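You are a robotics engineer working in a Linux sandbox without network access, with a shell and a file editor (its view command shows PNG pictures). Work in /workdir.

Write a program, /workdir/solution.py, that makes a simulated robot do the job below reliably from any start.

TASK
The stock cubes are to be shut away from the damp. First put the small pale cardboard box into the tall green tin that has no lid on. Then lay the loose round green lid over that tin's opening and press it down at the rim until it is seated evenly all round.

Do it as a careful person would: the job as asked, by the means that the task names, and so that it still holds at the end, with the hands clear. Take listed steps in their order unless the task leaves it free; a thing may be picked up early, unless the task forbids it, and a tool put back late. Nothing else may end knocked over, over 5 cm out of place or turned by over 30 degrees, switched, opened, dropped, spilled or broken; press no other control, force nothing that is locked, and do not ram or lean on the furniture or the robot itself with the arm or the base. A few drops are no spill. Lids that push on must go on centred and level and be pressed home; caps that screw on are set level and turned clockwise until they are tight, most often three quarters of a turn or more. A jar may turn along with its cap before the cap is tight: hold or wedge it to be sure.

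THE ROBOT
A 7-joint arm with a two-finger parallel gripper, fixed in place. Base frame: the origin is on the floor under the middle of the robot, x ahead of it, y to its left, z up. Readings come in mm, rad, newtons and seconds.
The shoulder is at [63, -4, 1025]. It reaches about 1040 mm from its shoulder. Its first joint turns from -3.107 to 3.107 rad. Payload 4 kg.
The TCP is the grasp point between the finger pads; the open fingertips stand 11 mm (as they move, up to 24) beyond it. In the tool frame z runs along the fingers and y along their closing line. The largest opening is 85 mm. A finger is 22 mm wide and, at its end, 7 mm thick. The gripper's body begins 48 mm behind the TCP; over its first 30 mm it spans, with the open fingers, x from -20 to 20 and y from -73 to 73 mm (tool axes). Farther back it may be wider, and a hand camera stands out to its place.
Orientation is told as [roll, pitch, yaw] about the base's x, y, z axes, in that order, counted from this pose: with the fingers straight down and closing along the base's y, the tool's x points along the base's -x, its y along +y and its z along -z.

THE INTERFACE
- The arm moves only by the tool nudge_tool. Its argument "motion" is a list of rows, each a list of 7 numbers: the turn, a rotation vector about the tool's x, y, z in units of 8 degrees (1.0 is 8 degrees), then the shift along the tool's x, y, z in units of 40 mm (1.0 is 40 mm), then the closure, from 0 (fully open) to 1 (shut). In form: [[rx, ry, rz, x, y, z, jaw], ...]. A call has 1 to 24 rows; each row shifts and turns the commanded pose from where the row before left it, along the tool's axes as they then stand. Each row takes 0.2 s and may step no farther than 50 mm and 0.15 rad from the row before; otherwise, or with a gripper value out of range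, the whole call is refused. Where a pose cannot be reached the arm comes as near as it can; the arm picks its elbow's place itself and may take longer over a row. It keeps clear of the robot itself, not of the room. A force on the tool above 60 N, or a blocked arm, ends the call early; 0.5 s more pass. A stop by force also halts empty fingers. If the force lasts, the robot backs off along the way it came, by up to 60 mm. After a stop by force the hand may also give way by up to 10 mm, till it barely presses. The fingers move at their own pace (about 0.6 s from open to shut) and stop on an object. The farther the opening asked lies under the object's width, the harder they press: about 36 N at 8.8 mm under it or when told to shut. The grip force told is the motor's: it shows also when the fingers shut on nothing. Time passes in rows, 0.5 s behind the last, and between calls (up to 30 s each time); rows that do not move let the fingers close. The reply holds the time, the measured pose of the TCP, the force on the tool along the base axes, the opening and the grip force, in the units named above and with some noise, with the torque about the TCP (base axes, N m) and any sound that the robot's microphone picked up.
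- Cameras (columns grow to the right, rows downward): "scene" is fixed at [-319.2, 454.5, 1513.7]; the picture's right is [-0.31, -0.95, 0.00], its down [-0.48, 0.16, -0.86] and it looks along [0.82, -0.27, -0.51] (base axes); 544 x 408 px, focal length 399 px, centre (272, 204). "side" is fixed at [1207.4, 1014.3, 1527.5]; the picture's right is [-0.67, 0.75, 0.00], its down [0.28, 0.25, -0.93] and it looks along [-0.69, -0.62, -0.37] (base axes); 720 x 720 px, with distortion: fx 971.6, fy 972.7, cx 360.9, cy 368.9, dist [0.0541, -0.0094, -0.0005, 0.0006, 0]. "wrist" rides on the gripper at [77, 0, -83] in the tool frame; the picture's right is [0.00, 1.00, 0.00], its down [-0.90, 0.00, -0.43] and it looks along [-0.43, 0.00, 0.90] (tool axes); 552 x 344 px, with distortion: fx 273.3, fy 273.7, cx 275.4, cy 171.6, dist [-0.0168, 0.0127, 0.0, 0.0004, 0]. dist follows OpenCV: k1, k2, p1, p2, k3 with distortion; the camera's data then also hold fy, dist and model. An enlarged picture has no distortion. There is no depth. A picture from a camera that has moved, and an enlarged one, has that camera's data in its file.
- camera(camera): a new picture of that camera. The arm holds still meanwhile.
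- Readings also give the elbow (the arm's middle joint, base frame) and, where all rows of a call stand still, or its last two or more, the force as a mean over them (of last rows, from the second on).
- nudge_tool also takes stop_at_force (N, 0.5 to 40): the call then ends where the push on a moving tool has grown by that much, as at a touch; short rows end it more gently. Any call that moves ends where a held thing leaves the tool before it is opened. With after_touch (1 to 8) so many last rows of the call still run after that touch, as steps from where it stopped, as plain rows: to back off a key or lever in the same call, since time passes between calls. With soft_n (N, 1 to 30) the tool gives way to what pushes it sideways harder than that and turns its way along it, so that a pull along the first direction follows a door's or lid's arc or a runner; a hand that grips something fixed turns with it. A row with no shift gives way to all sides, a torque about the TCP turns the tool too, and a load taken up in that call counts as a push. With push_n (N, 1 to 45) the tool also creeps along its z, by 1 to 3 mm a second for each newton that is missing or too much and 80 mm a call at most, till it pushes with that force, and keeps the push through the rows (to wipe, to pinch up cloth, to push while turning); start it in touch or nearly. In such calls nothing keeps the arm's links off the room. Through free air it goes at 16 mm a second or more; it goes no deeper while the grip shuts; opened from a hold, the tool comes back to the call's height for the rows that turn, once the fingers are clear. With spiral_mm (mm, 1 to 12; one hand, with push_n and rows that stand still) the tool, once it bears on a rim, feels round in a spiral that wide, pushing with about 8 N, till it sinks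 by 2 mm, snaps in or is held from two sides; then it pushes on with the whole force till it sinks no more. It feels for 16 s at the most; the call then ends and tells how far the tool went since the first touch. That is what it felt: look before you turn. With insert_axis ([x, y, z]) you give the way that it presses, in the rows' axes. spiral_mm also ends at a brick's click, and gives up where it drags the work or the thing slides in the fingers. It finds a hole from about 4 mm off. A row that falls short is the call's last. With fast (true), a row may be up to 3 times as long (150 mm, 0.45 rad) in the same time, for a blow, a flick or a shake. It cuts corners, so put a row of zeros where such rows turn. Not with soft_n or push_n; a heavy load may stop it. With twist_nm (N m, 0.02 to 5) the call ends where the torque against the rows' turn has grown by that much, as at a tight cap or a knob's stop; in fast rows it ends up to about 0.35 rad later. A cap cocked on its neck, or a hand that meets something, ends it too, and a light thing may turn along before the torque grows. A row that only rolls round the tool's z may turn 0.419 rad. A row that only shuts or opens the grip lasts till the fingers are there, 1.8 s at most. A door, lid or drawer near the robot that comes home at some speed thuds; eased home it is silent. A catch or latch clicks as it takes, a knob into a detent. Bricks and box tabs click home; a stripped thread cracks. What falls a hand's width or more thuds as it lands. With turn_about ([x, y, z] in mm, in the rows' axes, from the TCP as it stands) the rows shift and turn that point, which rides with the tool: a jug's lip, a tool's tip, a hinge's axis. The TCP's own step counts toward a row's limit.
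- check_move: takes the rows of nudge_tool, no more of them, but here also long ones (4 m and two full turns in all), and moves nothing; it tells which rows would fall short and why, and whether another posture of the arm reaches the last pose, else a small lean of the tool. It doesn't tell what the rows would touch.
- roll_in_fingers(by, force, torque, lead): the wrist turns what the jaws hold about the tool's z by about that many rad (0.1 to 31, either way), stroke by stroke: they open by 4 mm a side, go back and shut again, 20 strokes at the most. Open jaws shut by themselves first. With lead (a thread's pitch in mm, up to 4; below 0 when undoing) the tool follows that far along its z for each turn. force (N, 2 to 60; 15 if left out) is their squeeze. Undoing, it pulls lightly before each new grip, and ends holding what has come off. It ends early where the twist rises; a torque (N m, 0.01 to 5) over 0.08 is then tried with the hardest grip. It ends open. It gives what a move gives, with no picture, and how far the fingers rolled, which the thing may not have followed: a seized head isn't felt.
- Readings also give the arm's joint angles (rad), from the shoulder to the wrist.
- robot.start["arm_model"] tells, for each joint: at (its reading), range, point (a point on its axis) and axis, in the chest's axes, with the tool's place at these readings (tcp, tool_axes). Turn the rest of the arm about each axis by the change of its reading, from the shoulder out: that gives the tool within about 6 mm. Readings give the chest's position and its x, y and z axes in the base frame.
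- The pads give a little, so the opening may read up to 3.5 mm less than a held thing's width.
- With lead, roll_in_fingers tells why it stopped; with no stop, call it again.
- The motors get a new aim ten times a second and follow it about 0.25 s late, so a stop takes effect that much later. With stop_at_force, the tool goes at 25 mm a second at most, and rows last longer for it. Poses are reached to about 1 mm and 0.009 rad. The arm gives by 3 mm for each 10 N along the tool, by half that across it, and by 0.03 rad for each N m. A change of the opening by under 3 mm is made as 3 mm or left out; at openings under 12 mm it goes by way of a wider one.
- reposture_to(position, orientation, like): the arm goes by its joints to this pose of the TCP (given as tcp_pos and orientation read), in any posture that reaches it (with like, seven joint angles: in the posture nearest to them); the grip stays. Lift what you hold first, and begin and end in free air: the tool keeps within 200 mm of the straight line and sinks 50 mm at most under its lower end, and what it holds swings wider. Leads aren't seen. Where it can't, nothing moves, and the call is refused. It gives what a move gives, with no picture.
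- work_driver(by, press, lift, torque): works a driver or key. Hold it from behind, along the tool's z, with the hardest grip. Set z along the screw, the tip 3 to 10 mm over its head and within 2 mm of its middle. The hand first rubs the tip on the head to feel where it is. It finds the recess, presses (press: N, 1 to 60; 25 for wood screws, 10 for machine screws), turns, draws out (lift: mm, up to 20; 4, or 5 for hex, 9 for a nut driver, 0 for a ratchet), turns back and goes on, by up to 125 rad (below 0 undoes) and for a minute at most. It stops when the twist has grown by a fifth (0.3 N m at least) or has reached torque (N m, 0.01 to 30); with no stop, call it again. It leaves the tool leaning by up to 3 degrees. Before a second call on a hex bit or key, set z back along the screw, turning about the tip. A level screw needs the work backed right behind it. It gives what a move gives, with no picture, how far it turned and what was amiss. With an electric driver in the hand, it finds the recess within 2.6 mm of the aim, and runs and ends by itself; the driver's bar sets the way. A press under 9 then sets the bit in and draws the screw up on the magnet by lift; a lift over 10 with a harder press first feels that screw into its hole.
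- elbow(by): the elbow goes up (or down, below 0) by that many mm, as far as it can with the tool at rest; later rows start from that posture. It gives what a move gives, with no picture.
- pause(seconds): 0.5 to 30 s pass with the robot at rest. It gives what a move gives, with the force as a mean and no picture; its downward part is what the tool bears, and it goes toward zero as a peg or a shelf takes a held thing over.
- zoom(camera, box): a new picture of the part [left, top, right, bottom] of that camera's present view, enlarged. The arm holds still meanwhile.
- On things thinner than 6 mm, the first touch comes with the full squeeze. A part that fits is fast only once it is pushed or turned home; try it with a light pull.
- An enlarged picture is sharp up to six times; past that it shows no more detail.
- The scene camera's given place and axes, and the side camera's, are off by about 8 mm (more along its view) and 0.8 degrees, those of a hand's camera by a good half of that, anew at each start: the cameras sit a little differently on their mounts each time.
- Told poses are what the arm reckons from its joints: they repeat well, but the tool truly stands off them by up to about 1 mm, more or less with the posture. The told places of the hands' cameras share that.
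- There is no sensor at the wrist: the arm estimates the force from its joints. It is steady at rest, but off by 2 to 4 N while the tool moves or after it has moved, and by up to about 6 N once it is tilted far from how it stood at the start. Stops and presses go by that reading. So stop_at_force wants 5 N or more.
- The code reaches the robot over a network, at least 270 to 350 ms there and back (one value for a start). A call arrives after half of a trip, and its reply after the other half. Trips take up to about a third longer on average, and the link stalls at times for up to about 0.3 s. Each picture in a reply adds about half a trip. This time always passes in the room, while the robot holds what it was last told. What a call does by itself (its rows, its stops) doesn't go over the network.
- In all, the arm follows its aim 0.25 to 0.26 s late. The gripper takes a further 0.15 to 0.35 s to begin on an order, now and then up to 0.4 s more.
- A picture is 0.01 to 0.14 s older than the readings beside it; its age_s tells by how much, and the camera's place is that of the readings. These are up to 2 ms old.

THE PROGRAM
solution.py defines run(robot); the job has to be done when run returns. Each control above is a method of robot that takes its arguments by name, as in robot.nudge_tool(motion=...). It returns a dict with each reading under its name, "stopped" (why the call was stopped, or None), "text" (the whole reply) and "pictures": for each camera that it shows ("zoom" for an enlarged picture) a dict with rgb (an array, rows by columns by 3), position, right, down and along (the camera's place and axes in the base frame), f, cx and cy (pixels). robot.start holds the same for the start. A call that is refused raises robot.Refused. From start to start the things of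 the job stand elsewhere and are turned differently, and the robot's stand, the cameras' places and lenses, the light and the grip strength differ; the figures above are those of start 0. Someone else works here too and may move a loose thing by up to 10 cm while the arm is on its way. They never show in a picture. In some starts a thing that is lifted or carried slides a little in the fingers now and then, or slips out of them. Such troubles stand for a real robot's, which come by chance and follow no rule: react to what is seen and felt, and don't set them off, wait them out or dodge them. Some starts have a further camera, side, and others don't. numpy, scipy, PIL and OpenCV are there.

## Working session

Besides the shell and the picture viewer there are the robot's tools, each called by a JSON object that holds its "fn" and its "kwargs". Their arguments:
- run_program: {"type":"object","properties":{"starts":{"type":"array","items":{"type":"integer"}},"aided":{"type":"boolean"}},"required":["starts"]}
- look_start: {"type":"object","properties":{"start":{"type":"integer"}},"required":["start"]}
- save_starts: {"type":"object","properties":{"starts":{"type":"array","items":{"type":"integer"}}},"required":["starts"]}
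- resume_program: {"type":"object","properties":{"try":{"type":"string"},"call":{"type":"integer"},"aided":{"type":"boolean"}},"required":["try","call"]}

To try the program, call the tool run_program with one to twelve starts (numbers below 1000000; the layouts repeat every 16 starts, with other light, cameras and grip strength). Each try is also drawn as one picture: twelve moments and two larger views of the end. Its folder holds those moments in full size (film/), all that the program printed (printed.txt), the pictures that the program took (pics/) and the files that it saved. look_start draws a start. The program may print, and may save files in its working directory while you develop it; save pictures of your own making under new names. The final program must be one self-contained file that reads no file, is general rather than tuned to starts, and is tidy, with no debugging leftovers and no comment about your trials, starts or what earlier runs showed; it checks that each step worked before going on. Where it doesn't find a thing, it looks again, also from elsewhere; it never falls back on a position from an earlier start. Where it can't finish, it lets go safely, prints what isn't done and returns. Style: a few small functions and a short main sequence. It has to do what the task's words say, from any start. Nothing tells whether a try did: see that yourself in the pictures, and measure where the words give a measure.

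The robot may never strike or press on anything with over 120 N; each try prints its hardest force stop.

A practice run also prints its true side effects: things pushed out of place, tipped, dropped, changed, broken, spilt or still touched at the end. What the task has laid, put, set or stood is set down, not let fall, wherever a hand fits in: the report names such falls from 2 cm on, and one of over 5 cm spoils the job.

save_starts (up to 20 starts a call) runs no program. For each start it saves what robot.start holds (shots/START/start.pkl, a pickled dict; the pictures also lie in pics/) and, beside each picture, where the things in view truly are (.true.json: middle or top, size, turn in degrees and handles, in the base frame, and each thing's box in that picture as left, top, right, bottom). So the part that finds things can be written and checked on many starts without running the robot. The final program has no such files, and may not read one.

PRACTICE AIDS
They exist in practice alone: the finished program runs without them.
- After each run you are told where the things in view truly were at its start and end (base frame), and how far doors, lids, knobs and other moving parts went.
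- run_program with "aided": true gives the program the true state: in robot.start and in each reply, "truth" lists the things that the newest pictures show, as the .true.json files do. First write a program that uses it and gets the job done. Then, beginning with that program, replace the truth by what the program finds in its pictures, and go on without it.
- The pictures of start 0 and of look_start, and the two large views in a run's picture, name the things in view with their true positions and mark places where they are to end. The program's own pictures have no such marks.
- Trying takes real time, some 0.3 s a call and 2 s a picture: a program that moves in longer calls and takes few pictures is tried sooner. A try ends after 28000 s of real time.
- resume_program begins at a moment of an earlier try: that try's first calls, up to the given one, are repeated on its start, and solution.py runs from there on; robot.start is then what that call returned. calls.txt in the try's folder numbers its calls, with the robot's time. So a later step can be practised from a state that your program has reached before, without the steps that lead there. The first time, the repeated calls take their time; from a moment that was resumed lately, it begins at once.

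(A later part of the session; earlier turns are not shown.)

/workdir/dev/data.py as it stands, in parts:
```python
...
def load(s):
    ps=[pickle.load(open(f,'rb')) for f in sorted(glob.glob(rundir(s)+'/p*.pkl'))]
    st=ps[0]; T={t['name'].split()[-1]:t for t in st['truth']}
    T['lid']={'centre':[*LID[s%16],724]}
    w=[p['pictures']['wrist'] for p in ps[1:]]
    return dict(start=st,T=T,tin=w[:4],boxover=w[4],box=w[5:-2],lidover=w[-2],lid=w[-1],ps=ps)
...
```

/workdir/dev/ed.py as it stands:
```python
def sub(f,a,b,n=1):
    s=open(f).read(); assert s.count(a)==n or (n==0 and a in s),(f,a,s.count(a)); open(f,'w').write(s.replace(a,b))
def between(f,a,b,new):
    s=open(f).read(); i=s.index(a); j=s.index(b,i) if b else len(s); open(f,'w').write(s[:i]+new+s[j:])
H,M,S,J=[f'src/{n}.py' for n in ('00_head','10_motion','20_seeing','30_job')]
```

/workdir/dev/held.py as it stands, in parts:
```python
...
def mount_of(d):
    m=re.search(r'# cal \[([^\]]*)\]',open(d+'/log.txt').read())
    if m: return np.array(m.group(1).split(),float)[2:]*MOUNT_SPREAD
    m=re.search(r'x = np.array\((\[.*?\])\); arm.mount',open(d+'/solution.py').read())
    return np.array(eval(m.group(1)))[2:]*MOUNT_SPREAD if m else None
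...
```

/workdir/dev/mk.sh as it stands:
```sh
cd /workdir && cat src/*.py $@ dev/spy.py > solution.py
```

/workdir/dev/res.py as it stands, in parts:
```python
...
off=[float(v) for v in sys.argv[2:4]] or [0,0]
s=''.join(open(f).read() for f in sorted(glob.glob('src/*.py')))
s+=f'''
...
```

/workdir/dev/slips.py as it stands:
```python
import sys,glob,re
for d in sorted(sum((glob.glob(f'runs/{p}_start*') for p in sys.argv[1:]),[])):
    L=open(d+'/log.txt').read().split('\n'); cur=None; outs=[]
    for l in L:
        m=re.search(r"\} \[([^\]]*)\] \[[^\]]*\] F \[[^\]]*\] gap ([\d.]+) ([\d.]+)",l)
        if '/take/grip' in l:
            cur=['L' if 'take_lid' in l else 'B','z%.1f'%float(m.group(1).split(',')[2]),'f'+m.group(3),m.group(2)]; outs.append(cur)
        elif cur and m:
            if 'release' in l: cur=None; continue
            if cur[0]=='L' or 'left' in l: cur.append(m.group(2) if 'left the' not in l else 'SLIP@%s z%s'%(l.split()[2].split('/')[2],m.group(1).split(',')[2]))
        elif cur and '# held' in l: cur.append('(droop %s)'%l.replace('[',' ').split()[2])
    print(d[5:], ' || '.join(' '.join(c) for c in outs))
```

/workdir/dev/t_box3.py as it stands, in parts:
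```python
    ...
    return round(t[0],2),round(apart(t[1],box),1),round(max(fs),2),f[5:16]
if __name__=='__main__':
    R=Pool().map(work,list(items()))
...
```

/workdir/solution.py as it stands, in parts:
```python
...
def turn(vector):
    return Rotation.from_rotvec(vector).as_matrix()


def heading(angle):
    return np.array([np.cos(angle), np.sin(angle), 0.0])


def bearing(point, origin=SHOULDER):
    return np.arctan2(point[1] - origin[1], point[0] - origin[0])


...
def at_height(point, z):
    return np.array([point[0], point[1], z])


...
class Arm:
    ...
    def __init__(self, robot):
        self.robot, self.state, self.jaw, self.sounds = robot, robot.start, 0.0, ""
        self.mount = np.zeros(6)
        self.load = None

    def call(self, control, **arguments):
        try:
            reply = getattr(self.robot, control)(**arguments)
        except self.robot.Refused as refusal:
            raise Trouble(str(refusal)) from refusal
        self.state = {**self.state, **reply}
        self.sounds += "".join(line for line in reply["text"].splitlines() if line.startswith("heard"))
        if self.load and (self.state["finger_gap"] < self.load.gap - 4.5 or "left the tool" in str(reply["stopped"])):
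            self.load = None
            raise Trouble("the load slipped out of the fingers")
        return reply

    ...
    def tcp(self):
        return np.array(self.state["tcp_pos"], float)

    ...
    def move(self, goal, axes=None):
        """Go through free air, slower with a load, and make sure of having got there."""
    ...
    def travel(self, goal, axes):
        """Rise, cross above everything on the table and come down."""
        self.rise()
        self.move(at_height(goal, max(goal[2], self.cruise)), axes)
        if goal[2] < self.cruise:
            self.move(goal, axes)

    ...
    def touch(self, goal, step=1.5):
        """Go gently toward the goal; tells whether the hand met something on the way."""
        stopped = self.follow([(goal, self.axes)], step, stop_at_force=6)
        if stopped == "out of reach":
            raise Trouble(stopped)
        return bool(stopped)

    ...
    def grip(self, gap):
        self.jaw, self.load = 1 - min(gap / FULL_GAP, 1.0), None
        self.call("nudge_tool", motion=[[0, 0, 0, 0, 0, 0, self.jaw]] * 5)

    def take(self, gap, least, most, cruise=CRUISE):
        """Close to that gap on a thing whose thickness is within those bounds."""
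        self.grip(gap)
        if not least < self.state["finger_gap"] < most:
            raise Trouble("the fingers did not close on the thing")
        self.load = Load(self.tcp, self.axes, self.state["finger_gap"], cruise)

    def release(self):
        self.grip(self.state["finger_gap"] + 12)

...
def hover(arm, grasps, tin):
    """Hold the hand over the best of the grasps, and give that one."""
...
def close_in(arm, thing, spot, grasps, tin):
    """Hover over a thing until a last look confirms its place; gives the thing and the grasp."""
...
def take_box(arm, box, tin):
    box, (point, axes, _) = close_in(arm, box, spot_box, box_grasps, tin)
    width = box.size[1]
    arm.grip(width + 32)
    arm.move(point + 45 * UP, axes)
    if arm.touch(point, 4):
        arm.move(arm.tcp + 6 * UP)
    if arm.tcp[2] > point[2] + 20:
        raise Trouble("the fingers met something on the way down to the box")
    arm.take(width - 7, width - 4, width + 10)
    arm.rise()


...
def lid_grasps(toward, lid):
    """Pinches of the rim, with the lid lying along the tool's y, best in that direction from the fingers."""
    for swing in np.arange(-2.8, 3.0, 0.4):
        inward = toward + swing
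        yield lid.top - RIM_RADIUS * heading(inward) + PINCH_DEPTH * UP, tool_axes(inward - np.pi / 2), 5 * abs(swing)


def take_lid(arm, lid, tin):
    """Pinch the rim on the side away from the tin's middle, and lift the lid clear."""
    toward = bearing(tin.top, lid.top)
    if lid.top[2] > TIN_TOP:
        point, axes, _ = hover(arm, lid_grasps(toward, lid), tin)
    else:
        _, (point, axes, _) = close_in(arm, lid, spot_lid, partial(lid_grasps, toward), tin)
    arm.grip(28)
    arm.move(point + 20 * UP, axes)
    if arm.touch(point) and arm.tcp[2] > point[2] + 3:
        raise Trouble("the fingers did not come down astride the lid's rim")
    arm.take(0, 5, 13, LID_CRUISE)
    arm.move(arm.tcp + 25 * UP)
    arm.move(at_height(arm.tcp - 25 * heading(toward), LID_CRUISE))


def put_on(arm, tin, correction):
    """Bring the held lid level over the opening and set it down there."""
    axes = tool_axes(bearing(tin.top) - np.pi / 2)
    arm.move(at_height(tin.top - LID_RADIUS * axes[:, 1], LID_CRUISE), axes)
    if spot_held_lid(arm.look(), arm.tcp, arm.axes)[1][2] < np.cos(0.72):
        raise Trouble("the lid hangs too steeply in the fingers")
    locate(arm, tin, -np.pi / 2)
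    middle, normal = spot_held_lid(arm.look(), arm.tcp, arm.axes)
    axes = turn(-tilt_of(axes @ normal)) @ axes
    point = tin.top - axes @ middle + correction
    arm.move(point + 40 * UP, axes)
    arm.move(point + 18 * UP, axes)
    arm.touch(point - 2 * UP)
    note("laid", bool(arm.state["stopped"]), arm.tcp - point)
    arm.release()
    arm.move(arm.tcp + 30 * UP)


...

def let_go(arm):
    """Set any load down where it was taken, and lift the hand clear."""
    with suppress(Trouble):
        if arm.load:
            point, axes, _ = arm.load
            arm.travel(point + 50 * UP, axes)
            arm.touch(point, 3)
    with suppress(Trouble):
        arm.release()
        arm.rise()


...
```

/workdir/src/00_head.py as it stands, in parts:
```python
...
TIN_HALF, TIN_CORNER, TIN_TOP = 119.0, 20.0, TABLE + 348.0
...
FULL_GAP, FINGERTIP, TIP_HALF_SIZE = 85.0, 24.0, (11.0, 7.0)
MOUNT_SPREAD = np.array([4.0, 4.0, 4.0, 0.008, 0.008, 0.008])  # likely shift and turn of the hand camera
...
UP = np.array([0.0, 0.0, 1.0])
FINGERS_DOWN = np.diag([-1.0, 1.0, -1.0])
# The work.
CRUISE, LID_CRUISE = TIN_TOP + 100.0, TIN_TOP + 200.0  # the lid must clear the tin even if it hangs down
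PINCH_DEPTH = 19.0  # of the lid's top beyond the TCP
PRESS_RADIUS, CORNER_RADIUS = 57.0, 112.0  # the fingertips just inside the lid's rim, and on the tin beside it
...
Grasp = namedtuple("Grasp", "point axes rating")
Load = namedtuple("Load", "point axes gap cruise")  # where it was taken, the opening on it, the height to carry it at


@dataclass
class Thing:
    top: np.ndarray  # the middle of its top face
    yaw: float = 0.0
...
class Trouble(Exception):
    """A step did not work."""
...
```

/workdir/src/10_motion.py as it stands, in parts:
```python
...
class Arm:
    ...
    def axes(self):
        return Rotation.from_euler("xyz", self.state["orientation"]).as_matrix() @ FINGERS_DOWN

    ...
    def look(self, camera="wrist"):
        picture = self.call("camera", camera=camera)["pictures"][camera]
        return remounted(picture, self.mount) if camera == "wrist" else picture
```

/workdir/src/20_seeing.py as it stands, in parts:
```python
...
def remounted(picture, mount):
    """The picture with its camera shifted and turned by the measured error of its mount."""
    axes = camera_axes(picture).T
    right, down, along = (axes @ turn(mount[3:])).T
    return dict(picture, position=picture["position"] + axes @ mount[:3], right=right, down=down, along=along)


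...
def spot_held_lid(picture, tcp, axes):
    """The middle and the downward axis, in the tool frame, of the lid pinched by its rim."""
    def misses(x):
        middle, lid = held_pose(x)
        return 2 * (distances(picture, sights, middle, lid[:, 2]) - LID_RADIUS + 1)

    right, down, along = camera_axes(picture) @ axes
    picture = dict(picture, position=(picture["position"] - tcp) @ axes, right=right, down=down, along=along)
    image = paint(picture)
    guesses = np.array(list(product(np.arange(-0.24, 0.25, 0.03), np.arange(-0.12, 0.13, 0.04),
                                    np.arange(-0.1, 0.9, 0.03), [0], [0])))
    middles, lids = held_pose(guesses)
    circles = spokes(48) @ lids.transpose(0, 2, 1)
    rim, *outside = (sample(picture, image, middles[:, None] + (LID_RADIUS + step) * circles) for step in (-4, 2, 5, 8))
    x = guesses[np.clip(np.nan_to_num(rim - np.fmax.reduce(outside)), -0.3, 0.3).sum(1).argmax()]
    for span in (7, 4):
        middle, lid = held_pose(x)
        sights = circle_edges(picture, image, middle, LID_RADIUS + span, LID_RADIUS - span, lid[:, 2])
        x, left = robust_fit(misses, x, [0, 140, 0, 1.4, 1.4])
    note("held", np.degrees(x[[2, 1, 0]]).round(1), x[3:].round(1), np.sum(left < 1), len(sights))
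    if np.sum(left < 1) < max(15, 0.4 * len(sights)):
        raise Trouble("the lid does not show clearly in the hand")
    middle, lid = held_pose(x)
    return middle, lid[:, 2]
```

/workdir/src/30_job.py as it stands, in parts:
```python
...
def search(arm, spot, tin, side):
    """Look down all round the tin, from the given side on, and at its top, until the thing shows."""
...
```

View /workdir/runs/083_start70/film.png

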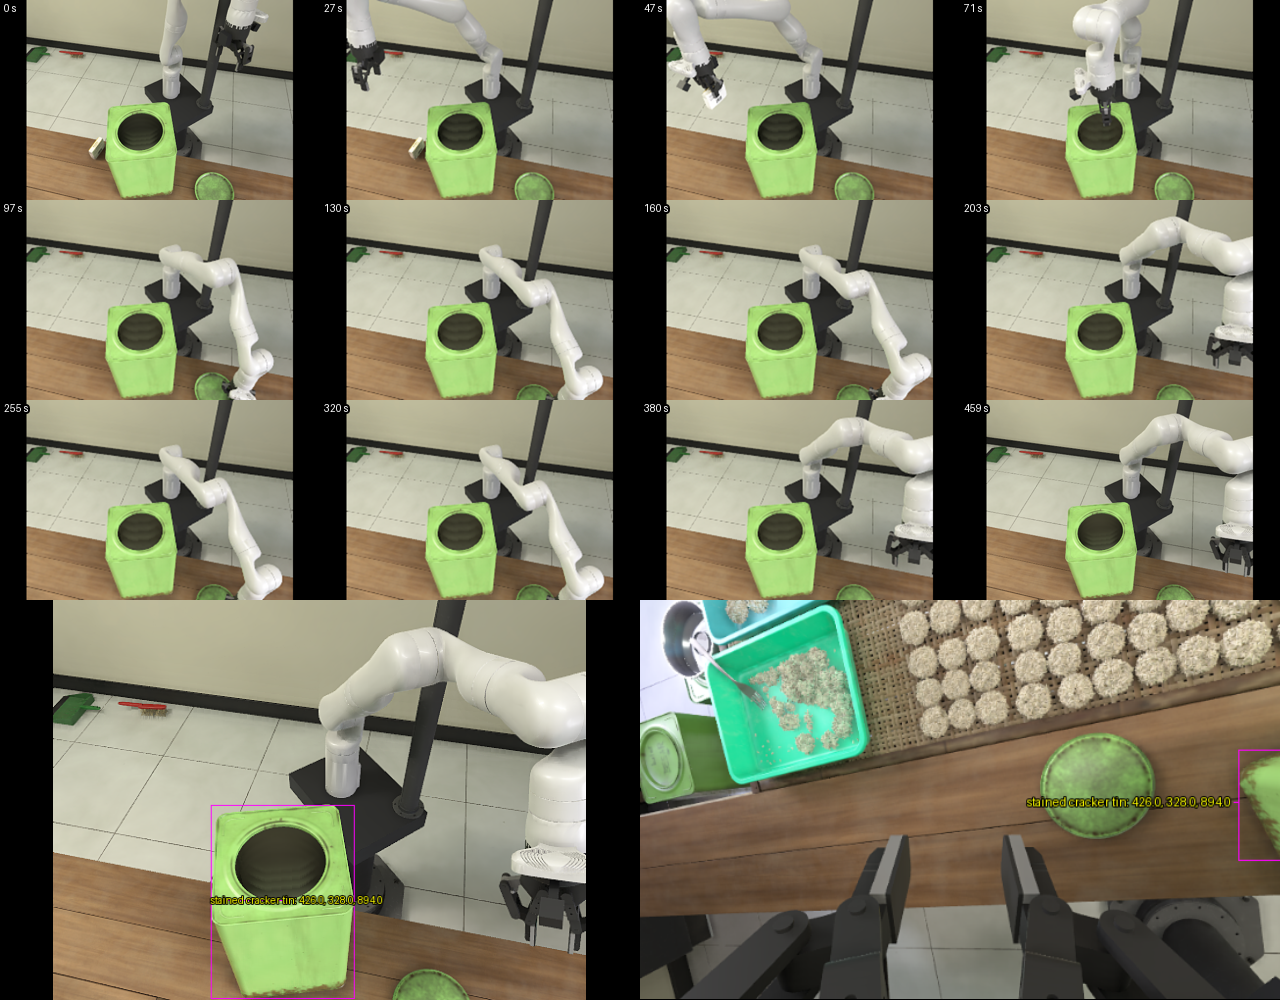

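```bash
cd /workdir && python - <<'EOF'
import sys; sys.path.insert(0,'dev')
from ed import *
sub(H,'CRUISE, LID_CRUISE = TIN_TOP + 100.0, TIN_TOP + 200.0  # the lid must clear the tin even if it hangs down\n','CRUISE = TIN_TOP + 100.0\n')
between(H,'Load = namedtuple','\n\n@dataclass','''Load = namedtuple("Load", "cruise slant")  # the height to carry it at, and how far to draw it back to set it down
BOX_LOAD, LID_LOAD = Load(CRUISE, 0.0), Load(TIN_TOP + 200.0, 55.0)  # the lid may come to hang down
''')
sub(M,'        self.load = None\n\n    def call','        self.load = self.origin = None\n\n    def call')
sub(M,'''        if self.load and (self.state["finger_gap"] < self.load.gap - 4.5 or "left the tool" in str(reply["stopped"])):
''','''        empty = self.state["finger_gap"] < FULL_GAP * (1 - self.jaw) + 1.5
        if self.load and (empty or "left the tool" in str(reply["stopped"])):
''')
between(M,'    def take(self','    def release','''    def take(self, load, gap, least, most):
        """Close to that gap on a thing whose thickness is within those bounds; note its place on the table."""
        self.grip(gap)
        if not least < self.state["finger_gap"] < most:
            raise Trouble("the fingers did not close on the thing")
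        self.load = load
        if self.tcp[2] < TIN_TOP or self.origin is None:
            self.origin = self.tcp, self.axes

''')
sub(J,'arm.take(width - 7,','arm.take(BOX_LOAD, width - 7,')
sub(J,'np.arange(-2.8, 3.0, 0.4)','(np.arange(-6, 6) + 0.5) * np.pi / 6')
between(J,'def take_lid(','def put_on','''def pinch(arm, point, axes):
    """Close on the lid's rim; gives its thickness there."""
    arm.grip(28)
    arm.move(point + 20 * UP, axes)
    if arm.touch(point) and arm.tcp[2] > point[2] + 3:
        raise Trouble("the fingers did not come down astride the lid's rim")
    arm.take(LID_LOAD, 0, 5, 13)
    return arm.state["finger_gap"]


def take_lid(arm, lid, tin):
    """Pinch the rim on the side away from the tin, beside its thick spots, where the lid would tip; lift it clear."""
    toward = bearing(tin.top, lid.top)
    if lid.top[2] > TIN_TOP:
        point, axes, _ = hover(arm, lid_grasps(toward, lid), tin)
    else:
        lid, (point, axes, _) = close_in(arm, lid, spot_lid, partial(lid_grasps, toward), tin)
    if pinch(arm, point, axes) > 8.3:
        beside = turn(np.pi / 12 * UP)
        pinch(arm, lid.top + beside @ (point - lid.top), beside @ axes)
    arm.move(arm.tcp + 25 * UP)
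    arm.move(at_height(arm.tcp - 25 * heading(toward), arm.cruise))


''')
sub(J,'axes[:, 1], LID_CRUISE), axes)','axes[:, 1], arm.cruise), axes)')
between(J,'def let_go(arm):','    with suppress(Trouble):\n        arm.release()','''def let_go(arm):
    """Set any load back on the table, drawing a hanging lid out flat, and lift the hand clear."""
    with suppress(Trouble):
        if arm.load:
            point, axes = arm.origin
            slant = arm.load.slant * axes[:, 1]
            arm.travel(point + slant + 190 * UP, axes)
            arm.move(point - slant + 125 * UP, axes)
            arm.touch(point - slant, 4)
''')
EOF
sh dev/mk.sh; python -m pyflakes solution.py 2>/dev/null | head; sed -n 36,52p src/00_head.py
```

```text
CRUISE = TIN_TOP + 100.0
PINCH_DEPTH = 19.0  # of the lid's top beyond the TCP
PRESS_RADIUS, CORNER_RADIUS = 57.0, 112.0  # the fingertips just inside the lid's rim, and on the tin beside it
SEARCH_PLACES = ((290, 1.4), (290, 2.1), (290, 0.7), (520, 1.4), (290, -1.4), (290, -0.7), (290, -2.1),
                 (250, 0.0), (520, -1.4), (520, 2.0), (520, -2.0))  # distance and direction from the tin

Grasp = namedtuple("Grasp", "point axes rating")
Load = namedtuple("Load", "cruise slant")  # the height to carry it at, and how far to draw it back to set it down
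BOX_LOAD, LID_LOAD = Load(CRUISE, 0.0), Load(TIN_TOP + 200.0, 55.0)  # the lid may come to hang down


@dataclass
class Thing:
    top: np.ndarray  # the middle of its top face
    yaw: float = 0.0
    size: tuple = ()
```

{"fn": "run_program", "kwargs": {"starts": [57,58,63,70,40,68,69,72,32,44], "aided": true}}

```text
start 57: the program ran to its end; ended at 285 s after 137 calls; force stops 0; side effects: none; picture: runs/084_start57/film.png
truly, at the start (base frame, mm): stock cube box middle [798.0, 116.0, 756.0], turned -28.0 degrees; stained cracker tin middle [566.0, 330.0, 895.0], turned -54.0 degrees
truly, at the end (base frame, mm): stock cube box middle [551.0, 346.0, 761.0], turned -26.0 degrees; stained cracker tin middle [566.0, 330.0, 895.0], turned -54.0 degrees; stained tin lid middle [563.0, 329.0, 1068.0], turned -132.0 degrees
truly, parts that move: dial turns from 0 (shut) to 355 (open) degrees: 0 at the start, 0 to 0 on the way, 0 at the end; kitchen scale tare button slides from 0 (shut) to 2 (open) mm: -0 at the start, -0 to -0 on the way, -0 at the end
The box is in the tin, and the lid is seated all round.

start 58: the program ran to its end; ended at 582 s after 259 calls; force stops 0; side effects: old tin/cap on the floor; picture: runs/084_start58/film.png
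truly, at the start (base frame, mm): stock cube box middle [710.0, 215.0, 758.0], turned -75.0 degrees; stained cracker tin middle [432.0, 276.0, 894.0], turned 46.0 degrees
truly, at the end (base frame, mm): stock cube box middle [440.0, 273.0, 760.0], turned -27.0 degrees; stained cracker tin middle [432.0, 276.0, 894.0], turned 46.0 degrees
truly, parts that move: dial turns from 0 (shut) to 355 (open) degrees: 0 at the start, 0 to 0 on the way, 0 at the end
Not done: seat the lid on the tin (the lid is nowhere to be seen).

start 63: the program ran to its end; ended at 464 s after 218 calls; force stops 0; side effects: none; picture: runs/084_start63/film.png
truly, at the start (base frame, mm): stock cube box middle [637.0, 173.0, 756.0], turned 145.0 degrees; stained cracker tin middle [465.0, 342.0, 894.0], turned -31.0 degrees
truly, at the end (base frame, mm): stock cube box middle [460.0, 346.0, 760.0], turned 157.0 degrees; stained cracker tin middle [461.0, 345.0, 894.0], turned -29.0 degrees; stained tin lid middle [462.0, 346.0, 1066.0], turned -125.0 degrees
truly, parts that move: dial turns from 0 (shut) to 355 (open) degrees: 0 at the start, 0 to 0 on the way, 0 at the end
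The box is in the tin, and the lid is seated all round.

start 70: the program ran to its end; ended at 358 s after 169 calls; force stops 0; side effects: old tin/cap was dropped, not set down; picture: runs/084_start70/film.png
truly, at the start (base frame, mm): stock cube box middle [570.0, 115.0, 756.0], turned 32.0 degrees; stained cracker tin middle [426.0, 328.0, 894.0], turned 153.0 degrees
truly, at the end (base frame, mm): stock cube box middle [440.0, 322.0, 760.0], turned -23.0 degrees; stained cracker tin middle [426.0, 328.0, 894.0], turned 153.0 degrees
truly, parts that move: dial turns from 0 (shut) to 355 (open) degrees: 0 at the start, 0 to 0 on the way, 0 at the end
Not done: seat the lid on the tin (the hand cannot get at it).

start 40: the program ran to its end; ended at 505 s after 227 calls; force stops 0; side effects: none; picture: runs/084_start40/film.png
truly, at the start (base frame, mm): stock cube box middle [687.0, 169.0, 756.0], turned -117.0 degrees; stained cracker tin middle [507.0, 330.0, 894.0], turned -22.0 degrees
truly, at the end (base frame, mm): stock cube box middle [473.0, 350.0, 760.0], turned 152.0 degrees; stained cracker tin middle [507.0, 330.0, 894.0], turned -22.0 degrees; stained tin lid middle [278.0, 813.0, 735.0], turned 137.0 degrees
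truly, parts that move: dial turns from 0 (shut) to 355 (open) degrees: 0 at the start, 0 to 0 on the way, 0 at the end
Not done: seat the lid on the tin (it is no longer where it was seen).

start 68: the program ran to its end; ended at 328 s after 153 calls; force stops 0; side effects: none; picture: runs/084_start68/film.png
truly, at the start (base frame, mm): stock cube box middle [712.0, 149.0, 756.0], turned -12.0 degrees; stained cracker tin middle [480.0, 231.0, 894.0], turned -133.0 degrees
truly, at the end (base frame, mm): stock cube box middle [520.0, 205.0, 760.0], turned -37.0 degrees; stained cracker tin middle [480.0, 231.0, 894.0], turned -132.0 degrees; stained tin lid middle [481.0, 232.0, 1066.0], turned -136.0 degrees
truly, parts that move: dial turns from 0 (shut) to 355 (open) degrees: 0 at the start, 0 to 0 on the way, 0 at the end
The box is in the tin, and the lid is seated all round.

start 69: the program ran to its end; ended at 326 s after 151 calls; force stops 0; side effects: none; picture: runs/084_start69/film.png
truly, at the start (base frame, mm): stock cube box middle [583.0, 63.0, 756.0], turned -57.0 degrees; stained cracker tin middle [467.0, 281.0, 894.0], turned -56.0 degrees
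truly, at the end (base frame, mm): stock cube box middle [464.0, 281.0, 760.0], turned -29.0 degrees; stained cracker tin middle [468.0, 281.0, 894.0], turned -56.0 degrees; stained tin lid middle [468.0, 281.0, 1066.0], turned -130.0 degrees
truly, parts that move: dial turns from 0 (shut) to 355 (open) degrees: 0 at the start, 0 to 0 on the way, 0 at the end
The box is in the tin, and the lid is seated all round.

start 72: the program ran to its end; ended at 286 s after 133 calls; force stops 0; side effects: none; picture: runs/084_start72/film.png
truly, at the start (base frame, mm): stock cube box middle [687.0, 169.0, 756.0], turned -117.0 degrees; stained cracker tin middle [507.0, 330.0, 894.0], turned -22.0 degrees
truly, at the end (base frame, mm): stock cube box middle [482.0, 343.0, 760.0], turned 151.0 degrees; stained cracker tin middle [507.0, 330.0, 894.0], turned -22.0 degrees; stained tin lid middle [508.0, 331.0, 1066.0], turned -126.0 degrees
truly, parts that move: dial turns from 0 (shut) to 355 (open) degrees: 0 at the start, 0 to 0 on the way, 0 at the end
The box is in the tin, and the lid is seated all round.

start 32: the program ran to its end; ended at 281 s after 135 calls; force stops 0; side effects: none; picture: runs/084_start32/film.png
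truly, at the start (base frame, mm): stock cube box middle [550.0, 127.0, 756.0], turned -119.0 degrees; stained cracker tin middle [482.0, 329.0, 895.0], turned -65.0 degrees
truly, at the end (base frame, mm): stock cube box middle [476.0, 331.0, 761.0], turned -24.0 degrees; stained cracker tin middle [482.0, 329.0, 895.0], turned -65.0 degrees; stained tin lid middle [479.0, 329.0, 1068.0], turned -127.0 degrees
truly, parts that move: dial turns from 0 (shut) to 355 (open) degrees: 0 at the start, 0 to 0 on the way, 0 at the end
The box is in the tin, and the lid is seated all round.

start 44: the program ran to its end; ended at 315 s after 149 calls; force stops 0; side effects: none; picture: runs/084_start44/film.png
truly, at the start (base frame, mm): stock cube box middle [631.0, 129.0, 756.0], turned 152.0 degrees; stained cracker tin middle [462.0, 310.0, 894.0], turned 86.0 degrees
truly, at the end (base frame, mm): stock cube box middle [460.0, 313.0, 760.0], turned 153.0 degrees; stained cracker tin middle [462.0, 311.0, 894.0], turned 86.0 degrees; stained tin lid middle [463.0, 311.0, 1066.0], turned -127.0 degrees
truly, parts that move: dial turns from 0 (shut) to 355 (open) degrees: 0 at the start, 0 to 0 on the way, 0 at the end
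The box is in the tin, and the lid is seated all round.
```

```bash
cd /workdir && python dev/slips.py 084; grep -h TROUBLE runs/084*/log.txt | sort | uniq -c
```

```text
084_start32 B z776.5 f25.8 23.7 || L z746.0 f44.3 7.2 6.7 6.7 6.7 (droop 10.3) 6.7 6.7 (droop 10.4) 6.7 6.7 6.7
084_start40 B z777.6 f19.3 24.2 SLIP@take_box z 1112.5 || B z777.0 f19.5 23.8 || L z747.4 f19.5 7.0 6.6 SLIP@take_lid z 1267.9
084_start44 B z776.3 f24.5 23.7 SLIP@take_box z 886.0 || B z778.0 f21.6 23.7 || L z747.1 f28.4 7.2 6.7 7.2 7.2 7.2 (droop 13.) 7.2 7.2 (droop 13.1) 7.2 7.2 7.2
084_start57 B z776.6 f17.4 23.6 || L z745.7 f29.1 7.2 6.8 7.2 7.2 7.2 (droop 12.9) 7.2 7.2 (droop 13.1) 7.2 7.2 7.2
084_start58 B z777.4 f14.9 23.6 || L z745.9 f24.6 7.2 6.8 6.8 6.8 6.8 (droop 39.1) 6.8 6.8 6.8 7.2 7.2 || L z746.8 f24.7 7.2 6.8 7.2 6.5 6.5 (droop 40.4) 6.1 6.1 SLIP@travel z 936.3 || L z745.8 f24.2 7.2 6.8 SLIP@take_lid z 868.4 || L z746.1 f24.3 7.2 6.8 SLIP@take_lid z 866.1 || L z747.2 f24.9 7.2 6.8 SLIP@take_lid z 901.1 || L z745.6 f24.3 7.2 6.8 SLIP@take_lid z 932.2 || L z747.0 f25.0 8.0 7.6 7.6 7.2 2.7 (droop 38.3) SLIP@travel z 1267.4
084_start63 B z776.0 f12.5 23.9 || L z746.3 f19.5 7.1 6.7 SLIP@take_lid z 876.3 || L z746.7 f20.1 7.1 6.7 7.1 7.1 7.1 (droop 13.2) 7.1 7.1 (droop 18.) 6.7 6.7 7.1 7.1 7.1 || L z1094.1 f19.3 9.2 28.3 28.3 28.3 || L z1092.8 f20.1 9.7 7.1 7.1 7.1 (droop 13.4) 7.1 7.1 7.1 7.1 7.1 7.1 6.7 6.7 6.7 6.7 6.7 (droop 40.7) 6.7 6.7 6.7
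084_start68 B z776.4 f25.8 24.1 || L z746.2 f32.8 7.1 6.8 SLIP@take_lid z 1121.8 || L z745.6 f32.6 7.1 6.8 7.1 7.1 7.1 (droop 23.) 7.1 6.8 (droop 32.3) 6.8 6.8 6.8
084_start69 B z777.6 f31.6 23.6 || L z746.6 f32.2 7.2 7.2 SLIP@take_lid z 778.9 || L z747.2 f32.8 7.2 7.2 7.2 7.2 7.2 (droop 13.6) 7.2 7.2 (droop 13.5) 7.2 7.2 7.2
084_start70 B z776.2 f29.7 23.7 || L z746.7 f30.3 7.2 6.8 SLIP@take_lid z 1174.7 || L z747.3 f30.9 10.4 28.3 28.3 28.3 || L z747.5 f30.6 7.5 7.2 SLIP@take_lid z 893.6 || L z747.9 f30.9 10.0 27.9 27.9 27.9 || L z747.4 f31.2 7.5 7.2 7.2 6.8 SLIP@put_on z 1267.8 || L z1092.2 f31.3 10.4 28.3 28.3 28.3 || L z1093.2 f30.9 7.5 7.2 SLIP@take_lid z 1213.8
084_start72 B z776.9 f35.1 23.8 || L z746.4 f36.8 7.3 6.9 7.3 7.3 (droop 11.1) 7.3 7.3 (droop 14.) 7.3 7.3 7.3
     11    # TROUBLE it is no longer where it was seen
      8    # TROUBLE the hand cannot get at it
      3    # TROUBLE the lid does not show clearly in the hand
      2    # TROUBLE the lid is nowhere to be seen
     14    # TROUBLE the load slipped out of the fingers
```

```bash
cd /workdir && cat > dev/falls.py <<'EOF'
import sys,glob,re
import numpy as np
from scipy.spatial.transform import Rotation
rows=[]
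for d in sorted(sum((glob.glob(f'runs/{p}_start*') for p in sys.argv[1:]),[])):
    L=open(d+'/log.txt').read().split('\n'); held=False; ev=None
    for i,l in enumerate(L):
        m=re.search(r"\} (\[[^\]]*\]) (\[[^\]]*\]) F \[[^\]]*\] gap ([\d.]+) ([\d.]+)",l)
        if m: last=m,l
        if 'take_lid' in l and 'take/grip' in l: held=True; f=m.group(4); g=m.group(3)
        elif held and 'slipped out' in l or held and 'left the tool' in l:
            m,ll=last; t=np.array(eval(m.group(1))); A=Rotation.from_euler('xyz',eval(m.group(2))).as_matrix()@np.diag([-1.,1,-1])
            y=A[:,1]*[1,1,0]; y/=np.linalg.norm(y); x=np.cross([0,0,1],y)
            ev=[int(t[2]),d[5:].replace('_start','s'),'f'+f,'g'+g,'lean%d'%np.degrees(np.arccos(-A[2,2])),ll.split()[2].split('/')[2][:8],'gap'+m.group(3)]; rows.append(ev); held=False; c=t+A@[0,82,19]
        elif 'release' in l: held=False
        k=re.search(r"\('lid', (\[.*?\]), ([-\d.]+), (\d+)\)",l)
        if k and ev:
            p=np.array(eval(k.group(1))); ev.append('-> fwd %d left %d z %d tilt %s'%((p-c)@y,(p-c)@x,p[2],k.group(3))); ev=None
for r in sorted(rows): print(*r)
EOF
python dev/falls.py 051 061 078 079 083 084
```

```text
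770 078s54 f30.3 g9.7 lean0 take_lid gap0.0 -> fwd -3 left 4 z 724 tilt 0
772 051s32 f43.5 g7.2 lean0 take_lid gap0.0 -> fwd -5 left 3 z 724 tilt 0
772 083s72 f36.9 g9.9 lean0 take_lid gap0.0 -> fwd -3 left 3 z 724 tilt 0
778 084s69 f32.2 g7.2 lean0 take_lid gap0.0 -> fwd -4 left 7 z 724 tilt 0
845 051s32 f43.7 g7.7 lean0 take_lid gap0.0 -> fwd -10 left 5 z 724 tilt 0
848 083s72 f36.8 g7.6 lean0 take_lid gap0.0 -> fwd -3 left 8 z 724 tilt 0
852 079s63 f19.5 g9.7 lean0 take_lid gap0.0 -> fwd -9 left -2 z 724 tilt 0
852 083s68 f33.1 g10.5 lean0 take_lid gap0.0 -> fwd -8 left 1 z 724 tilt 0
857 079s63 f20.2 g10.5 lean0 take_lid gap0.0 -> fwd -9 left 0 z 724 tilt 0
858 061s44 f27.7 g9.6 lean0 lay_lid gap0.0 -> fwd -15 left 1 z 724 tilt 0
858 083s40 f20.3 g10.1 lean0 take_lid gap0.0 -> fwd -13 left 5 z 724 tilt 0
863 083s69 f33.2 g9.2 lean0 take_lid gap0.0 -> fwd -11 left -5 z 724 tilt 0
866 084s58 f24.3 g7.2 lean0 take_lid gap0.0 -> fwd -13 left -2 z 724 tilt 0
868 084s58 f24.2 g7.2 lean3 take_lid gap0.0 -> fwd -15 left -3 z 724 tilt 0
870 083s40 f19.8 g8.6 lean0 take_lid gap0.0 -> fwd -3 left 9 z 724 tilt 0
876 084s63 f19.5 g7.1 lean0 take_lid gap0.0 -> fwd -18 left 4 z 724 tilt 0
879 061s43 f39.6 g7.1 lean0 lay_lid gap0.0 -> fwd -18 left 2 z 724 tilt 0
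893 084s70 f30.6 g7.5 lean11 take_lid gap0.0 -> fwd -61 left 2 z 724 tilt 0
901 084s58 f24.9 g7.2 lean4 take_lid gap0.0 -> fwd -59 left -2 z 724 tilt 0
908 051s32 f44.0 g9.9 lean0 take_lid gap0.0 -> fwd -63 left -5 z 724 tilt 0
916 083s69 f32.7 g7.2 lean0 take_lid gap0.0 -> fwd -42 left -2 z 724 tilt 0
932 084s58 f24.3 g7.2 lean6 take_lid gap0.0 -> fwd -52 left -43 z 724 tilt 0
936 084s58 f24.7 g7.2 lean0 travel gap0.0 -> fwd -153 left -2 z 724 tilt 0
963 078s48 f30.6 g9.9 lean0 take_lid gap0.0 -> fwd -131 left 15 z 724 tilt 0
981 061s40 f20.2 g7.0 lean0 lay_lid gap0.0
1094 083s35 f34.0 g9.9 lean0 take_lid gap0.0 -> fwd -164 left -43 z 724 tilt 0
1121 084s68 f32.8 g7.1 lean0 take_lid gap0.0 -> fwd -139 left 0 z 724 tilt 0
1173 079s58 f24.6 g9.9 lean0 put_on gap0.0
1174 084s70 f30.3 g7.2 lean20 take_lid gap0.0 -> fwd -171 left 10 z 724 tilt 0
1175 051s35 f33.4 g10.4 lean0 put_on gap0.0 -> fwd -149 left -33 z 724 tilt 0
1195 079s57 f29.4 g9.6 lean9 put_on gap3.6 -> fwd -63 left 13 z 1071 tilt 9
1213 084s70 f30.9 g7.5 lean18 take_lid gap0.0
1267 083s57 f29.9 g9.2 lean26 take_lid gap2.8 -> fwd 14 left 30 z 724 tilt 180
1267 084s40 f19.5 g7.0 lean30 take_lid gap0.0 -> fwd -226 left 91 z 735 tilt 8
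1267 084s58 f25.0 g8.0 lean9 travel gap0.0
1267 084s70 f31.2 g7.5 lean8 put_on gap0.0 -> fwd 45 left 18 z 1072 tilt 0
1268 083s70 f31.3 g9.2 lean30 take_lid gap2.9 -> fwd 21 left 39 z 724 tilt 180
```

View /workdir/runs/084_start70/film.png

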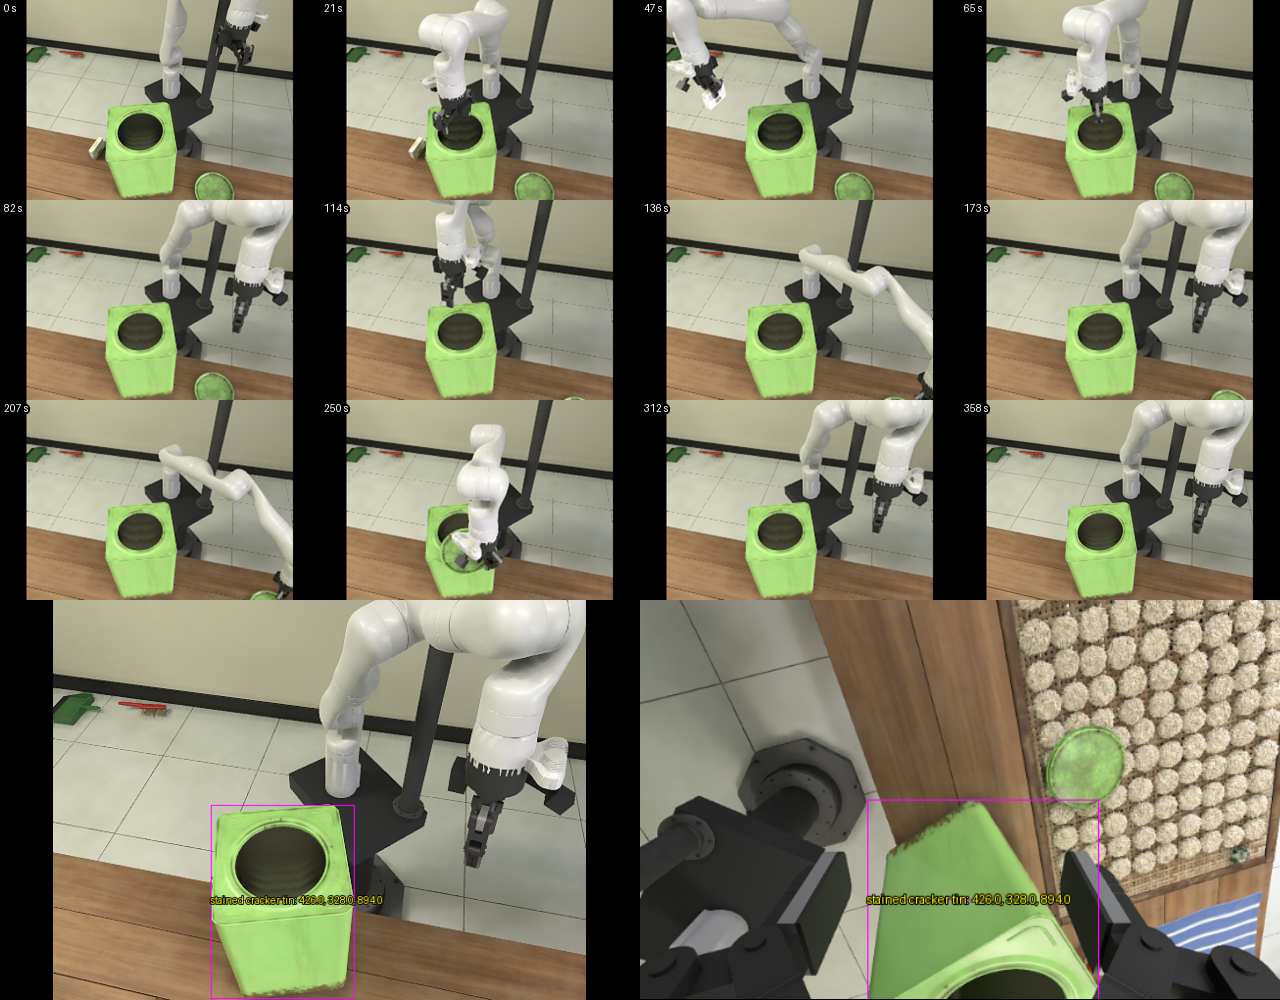

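```bash
cd /workdir && cat > dev/t_held4.py <<'EOF'
import sys,re; sys.path.insert(0,'dev')
from multiprocessing import Pool
import glob,pickle
src=''.join(open(f).read() for f in sorted(glob.glob('src/*.py')))
src=src.replace('raise Trouble("the lid does not show clearly in the hand")','pass')
exec(src)
last=[None]
def note(*a): last[0]=a
def items():
    for d in sorted(sum((glob.glob(f'runs/{p}_start*') for p in sys.argv[1:]),[])):
        m=re.search(r'# cal \[([^\]]*)\]',open(d+'/log.txt').read())
        if not m: continue
        x=np.array([float(v) for v in m.group(1).split()])
        for f in sorted(glob.glob(d+'/p*.pkl')):
            l=pickle.load(open(f,'rb'))
            if l.get('where','').endswith('put_on/look'): yield f,x
def work(it):
    f,x=it; l=pickle.load(open(f,'rb')); p=remounted(l['pictures']['wrist'],x[2:]*MOUNT_SPREAD)
    tcp=np.array(l['tcp_pos']); A=Rotation.from_euler('xyz',l['orientation']).as_matrix()@FINGERS_DOWN
    t=[t for t in l['truth'] if t['name'].endswith('lid')]
    mid,n=spot_held_lid(p,tcp,A)
    if not t: return f[5:],None
    c=A.T@(np.array(t[0]['centre'])-tcp)
    return f[5:-4],int(tcp[2]),l['finger_gap'],'droop',last[0][1][0],'in',int(last[0][3]),last[0][4],'tilt',int(np.degrees(np.arccos(-(A@n)[2]))),t[0]['tilt'],'err',(mid+3.5*n-c).round(1).tolist()
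if __name__=='__main__':
    R=[r for r in Pool().map(work,list(items()))]
    print(len(R))
    for r in R:
        if r[1] is None or r[4]>22 or r[6]<0.6*r[7] or np.linalg.norm(r[-1])>3.5: print(*r)
EOF
python dev/t_held4.py 078 079 083 084
```

```text
61
078_start54/p070 1191 7.2 droop 23.0 in 79 95 tilt 23 24 err [-0.9, 1.6, -0.0]
079_start57/p149 1189 9.6 droop 0.9 in 15 53 tilt 9 9 err [0.5, -1.5, -3.4]
079_start63/p111 1192 6.7 droop 40.0 in 42 83 tilt 37 40 err [1.1, 1.1, 2.5]
083_start58/p070 1267 8.7 droop 38.9 in 14 54 tilt 33 57 err [1.9, 24.4, -13.9]
083_start63/p091 1267 8.8 droop 42.1 in 22 57 tilt 33 47 err [9.1, 13.5, -6.4]
084_start58/p057 1268 6.8 droop 39.2 in 18 70 tilt 33 38 err [0.2, 4.7, 1.4]
084_start58/p082 1268 6.5 droop 40.2 in 15 56 tilt 34 46 err [12.8, 12.9, -7.5]
084_start58/p183 1266 2.7 droop 38.1 in 5 47 tilt 32 82 err [9.7, 56.2, -30.0]
084_start63/p144 1208 6.7 droop 40.7 in 46 82 tilt 36 38 err [1.3, 1.0, 2.1]
084_start68/p072 1269 7.1 droop 23.0 in 65 90 tilt 16 17 err [-0.4, 2.3, 0.4]
084_start68/p076 1208 6.8 droop 32.1 in 44 95 tilt 31 32 err [-0.0, 3.7, 2.3]
```

```bash
cd /workdir && awk '/take_lid\/pinch\/take/{n++} n>=4' runs/084_start63/log.txt | grep -v "feel_top" | sed -e 's/persist\/shut_tin\///' -e 's/J \[[^]]*\]//' -e "s/('box'[^)]*), //" -e 's/F \[[^]]*\]//' | cut -c1-170 | sed -n 4,42p; grep -h -A2 "put_on/locate/look" runs/08[34]*/log.txt | grep "# tin [0-9-]" | awk '{print $3}' | sort -n | head -14 | tr '\n' ' '
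```

```text
126 273.2 put_on/move nudge {'motion': 2} [399.2, 287.6, 1268.2] [0.141, 0.002, -0.867]  gap 7.1 19.2   
127 put_on/look camera {'camera': 'wrist'}  [('tin', [461.0, 345.0, 894.0], -29.0, 0), ('lid', [457.0, 346.0, 1239.0], -125.0, 6)]
   # held [13.4 -1.7 -5.7] [ 0.4 -1.6] 40 53
128 275.7 put_on/locate/aim/travel/move nudge {'motion': 4} [466.9, 325.9, 1267.5] [0.222, -0.004, -0.867]  gap 7.1 20.0   
129 277.2 put_on/locate/aim/travel/move nudge {'motion': 3} [466.2, 325.8, 1207.8] [0.07, -0.007, -0.866]  gap 7.1 20.4   
130 put_on/locate/look camera {'camera': 'wrist'}  [('tin', [461.0, 345.0, 894.0], -29.0, 0), ('lid', [523.0, 382.0, 1174.0], -125.0, 10)]
   # tin 0.03 [ 454.85  343.03 1068.  ]
   # tin 0.03 [ 454.85  343.03 1068.  ]
131 put_on/locate/tin_places/look camera {'camera': 'scene'}  [('tin', [461.0, 345.0, 894.0], -29.0, 0), ('lid', [523.0, 382.0, 1174.0], -125.0, 10)]
132 279.8 put_on/locate/aim/travel/rise/move nudge {'motion': 3} [466.9, 324.9, 1267.9] [0.216, -0.003, -0.867]  gap 7.1 19.8   
133 282.5 put_on/locate/aim/travel/move nudge {'motion': 8} [488.6, 508.9, 1268.3] [0.541, -0.007, -0.681]  gap 7.1 20.0   
134 283.9 put_on/locate/aim/travel/move nudge {'motion': 3} [487.3, 508.2, 1198.1] [0.382, 0.003, -0.681]  gap 7.1 19.6   
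135 put_on/locate/look camera {'camera': 'wrist'}  [('tin', [461.0, 345.0, 894.0], -29.0, 0), ('lid', [536.0, 579.0, 1189.0], -114.0, 8)]
   # tin -0.01 [ 529.85  528.03 1068.  ]
   # tin 0.03 [ 474.85  348.03 1068.  ]
136 286.0 put_on/locate/aim/travel/rise/move nudge {'motion': 3} [487.7, 509.1, 1267.0] [0.543, -0.007, -0.681]  gap 7.1 19.7   
137 289.0 put_on/locate/aim/travel/move nudge {'motion': 11} [433.9, 296.8, 1268.7] [0.169, -0.004, -0.866]  gap 6.7 19.7   
138 290.6 put_on/locate/aim/travel/move nudge {'motion': 3} [433.4, 298.4, 1207.9] [0.013, 0.002, -0.873]  gap 6.7 19.7   
139 put_on/locate/look camera {'camera': 'wrist'}  [('tin', [461.0, 345.0, 894.0], -29.0, 0), ('lid', [474.0, 341.0, 1137.0], -121.0, 41)]
   # tin 0.0 [ 451.22  340.29 1068.  ]
   # tin 0.05 [ 461.22  350.29 1068.  ]
   # tin fit [460.76 345.54] 71 80
   # outline 0.11 [ 4. -4.  0.]
140 292.6 put_on/locate/aim/travel/rise/move nudge {'motion': 3} [433.1, 298.1, 1268.2] [0.178, -0.004, -0.871]  gap 6.7 19.3   
141 293.8 put_on/locate/aim/travel/move nudge {'motion': 2} [462.5, 329.1, 1267.8] [0.218, -0.004, -0.853]  gap 6.7 19.6   
142 295.2 put_on/locate/aim/travel/move nudge {'motion': 3} [462.3, 328.1, 1208.6] [0.072, 0.0, -0.86]  gap 6.7 19.7   
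143 put_on/locate/look camera {'camera': 'wrist'}  [('tin', [461.0, 345.0, 894.0], -29.0, 0), ('lid', [506.0, 373.0, 1141.0], -121.0, 38)]
   # tin 0.04 [ 455.76  345.54 1068.  ]
   # tin fit [460.83 346.  ] 67 67
   # outline 0.07 [-4.  2.  0.]
144 put_on/look camera {'camera': 'wrist'}  [('tin', [461.0, 345.0, 894.0], -29.0, 0), ('lid', [506.0, 373.0, 1141.0], -121.0, 38)]
   # held [40.7 -0.9 -4.6] [ 0.8 -3.4] 42 82
145 298.8 put_on/move nudge {'motion': 6} [396.3, 280.8, 1121.7] [0.711, 0.019, -0.863]  gap 6.7 19.9   
146 299.9 put_on/move nudge {'motion': 1} [395.8, 280.9, 1100.9] [0.711, 0.019, -0.863]  gap 6.7 19.0   
147 302.9 put_on/touch nudge {'motion': 14, 'stop_at_force': 6} [395.5, 281.5, 1091.7] [0.712, 0.018, -0.862]  gap 6.7 18.8  stopped in row 10: the force on the tool chan
   # laid True [-0.3   0.46  9.12]
148 305.3 put_on/release/grip nudge {'motion': 5} [395.4, 281.2, 1093.0] [0.709, 0.012, -0.862]  gap 19.1 0.1   
149 306.4 put_on/move nudge {'motion': 1} [396.2, 280.9, 1121.5] [0.705, 0.012, -0.862]  gap 18.9 0.1   
150 309.2 lid_on/look_down/grip nudge {'motion': 5} [395.4, 280.9, 1121.3] [0.705, 0.012, -0.862]  gap 85.3 0.0   
-0.01 0.0 0.03 0.03 0.03 0.04 0.04 0.04 0.05 0.06 0.07 0.07 0.07 0.07 
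```

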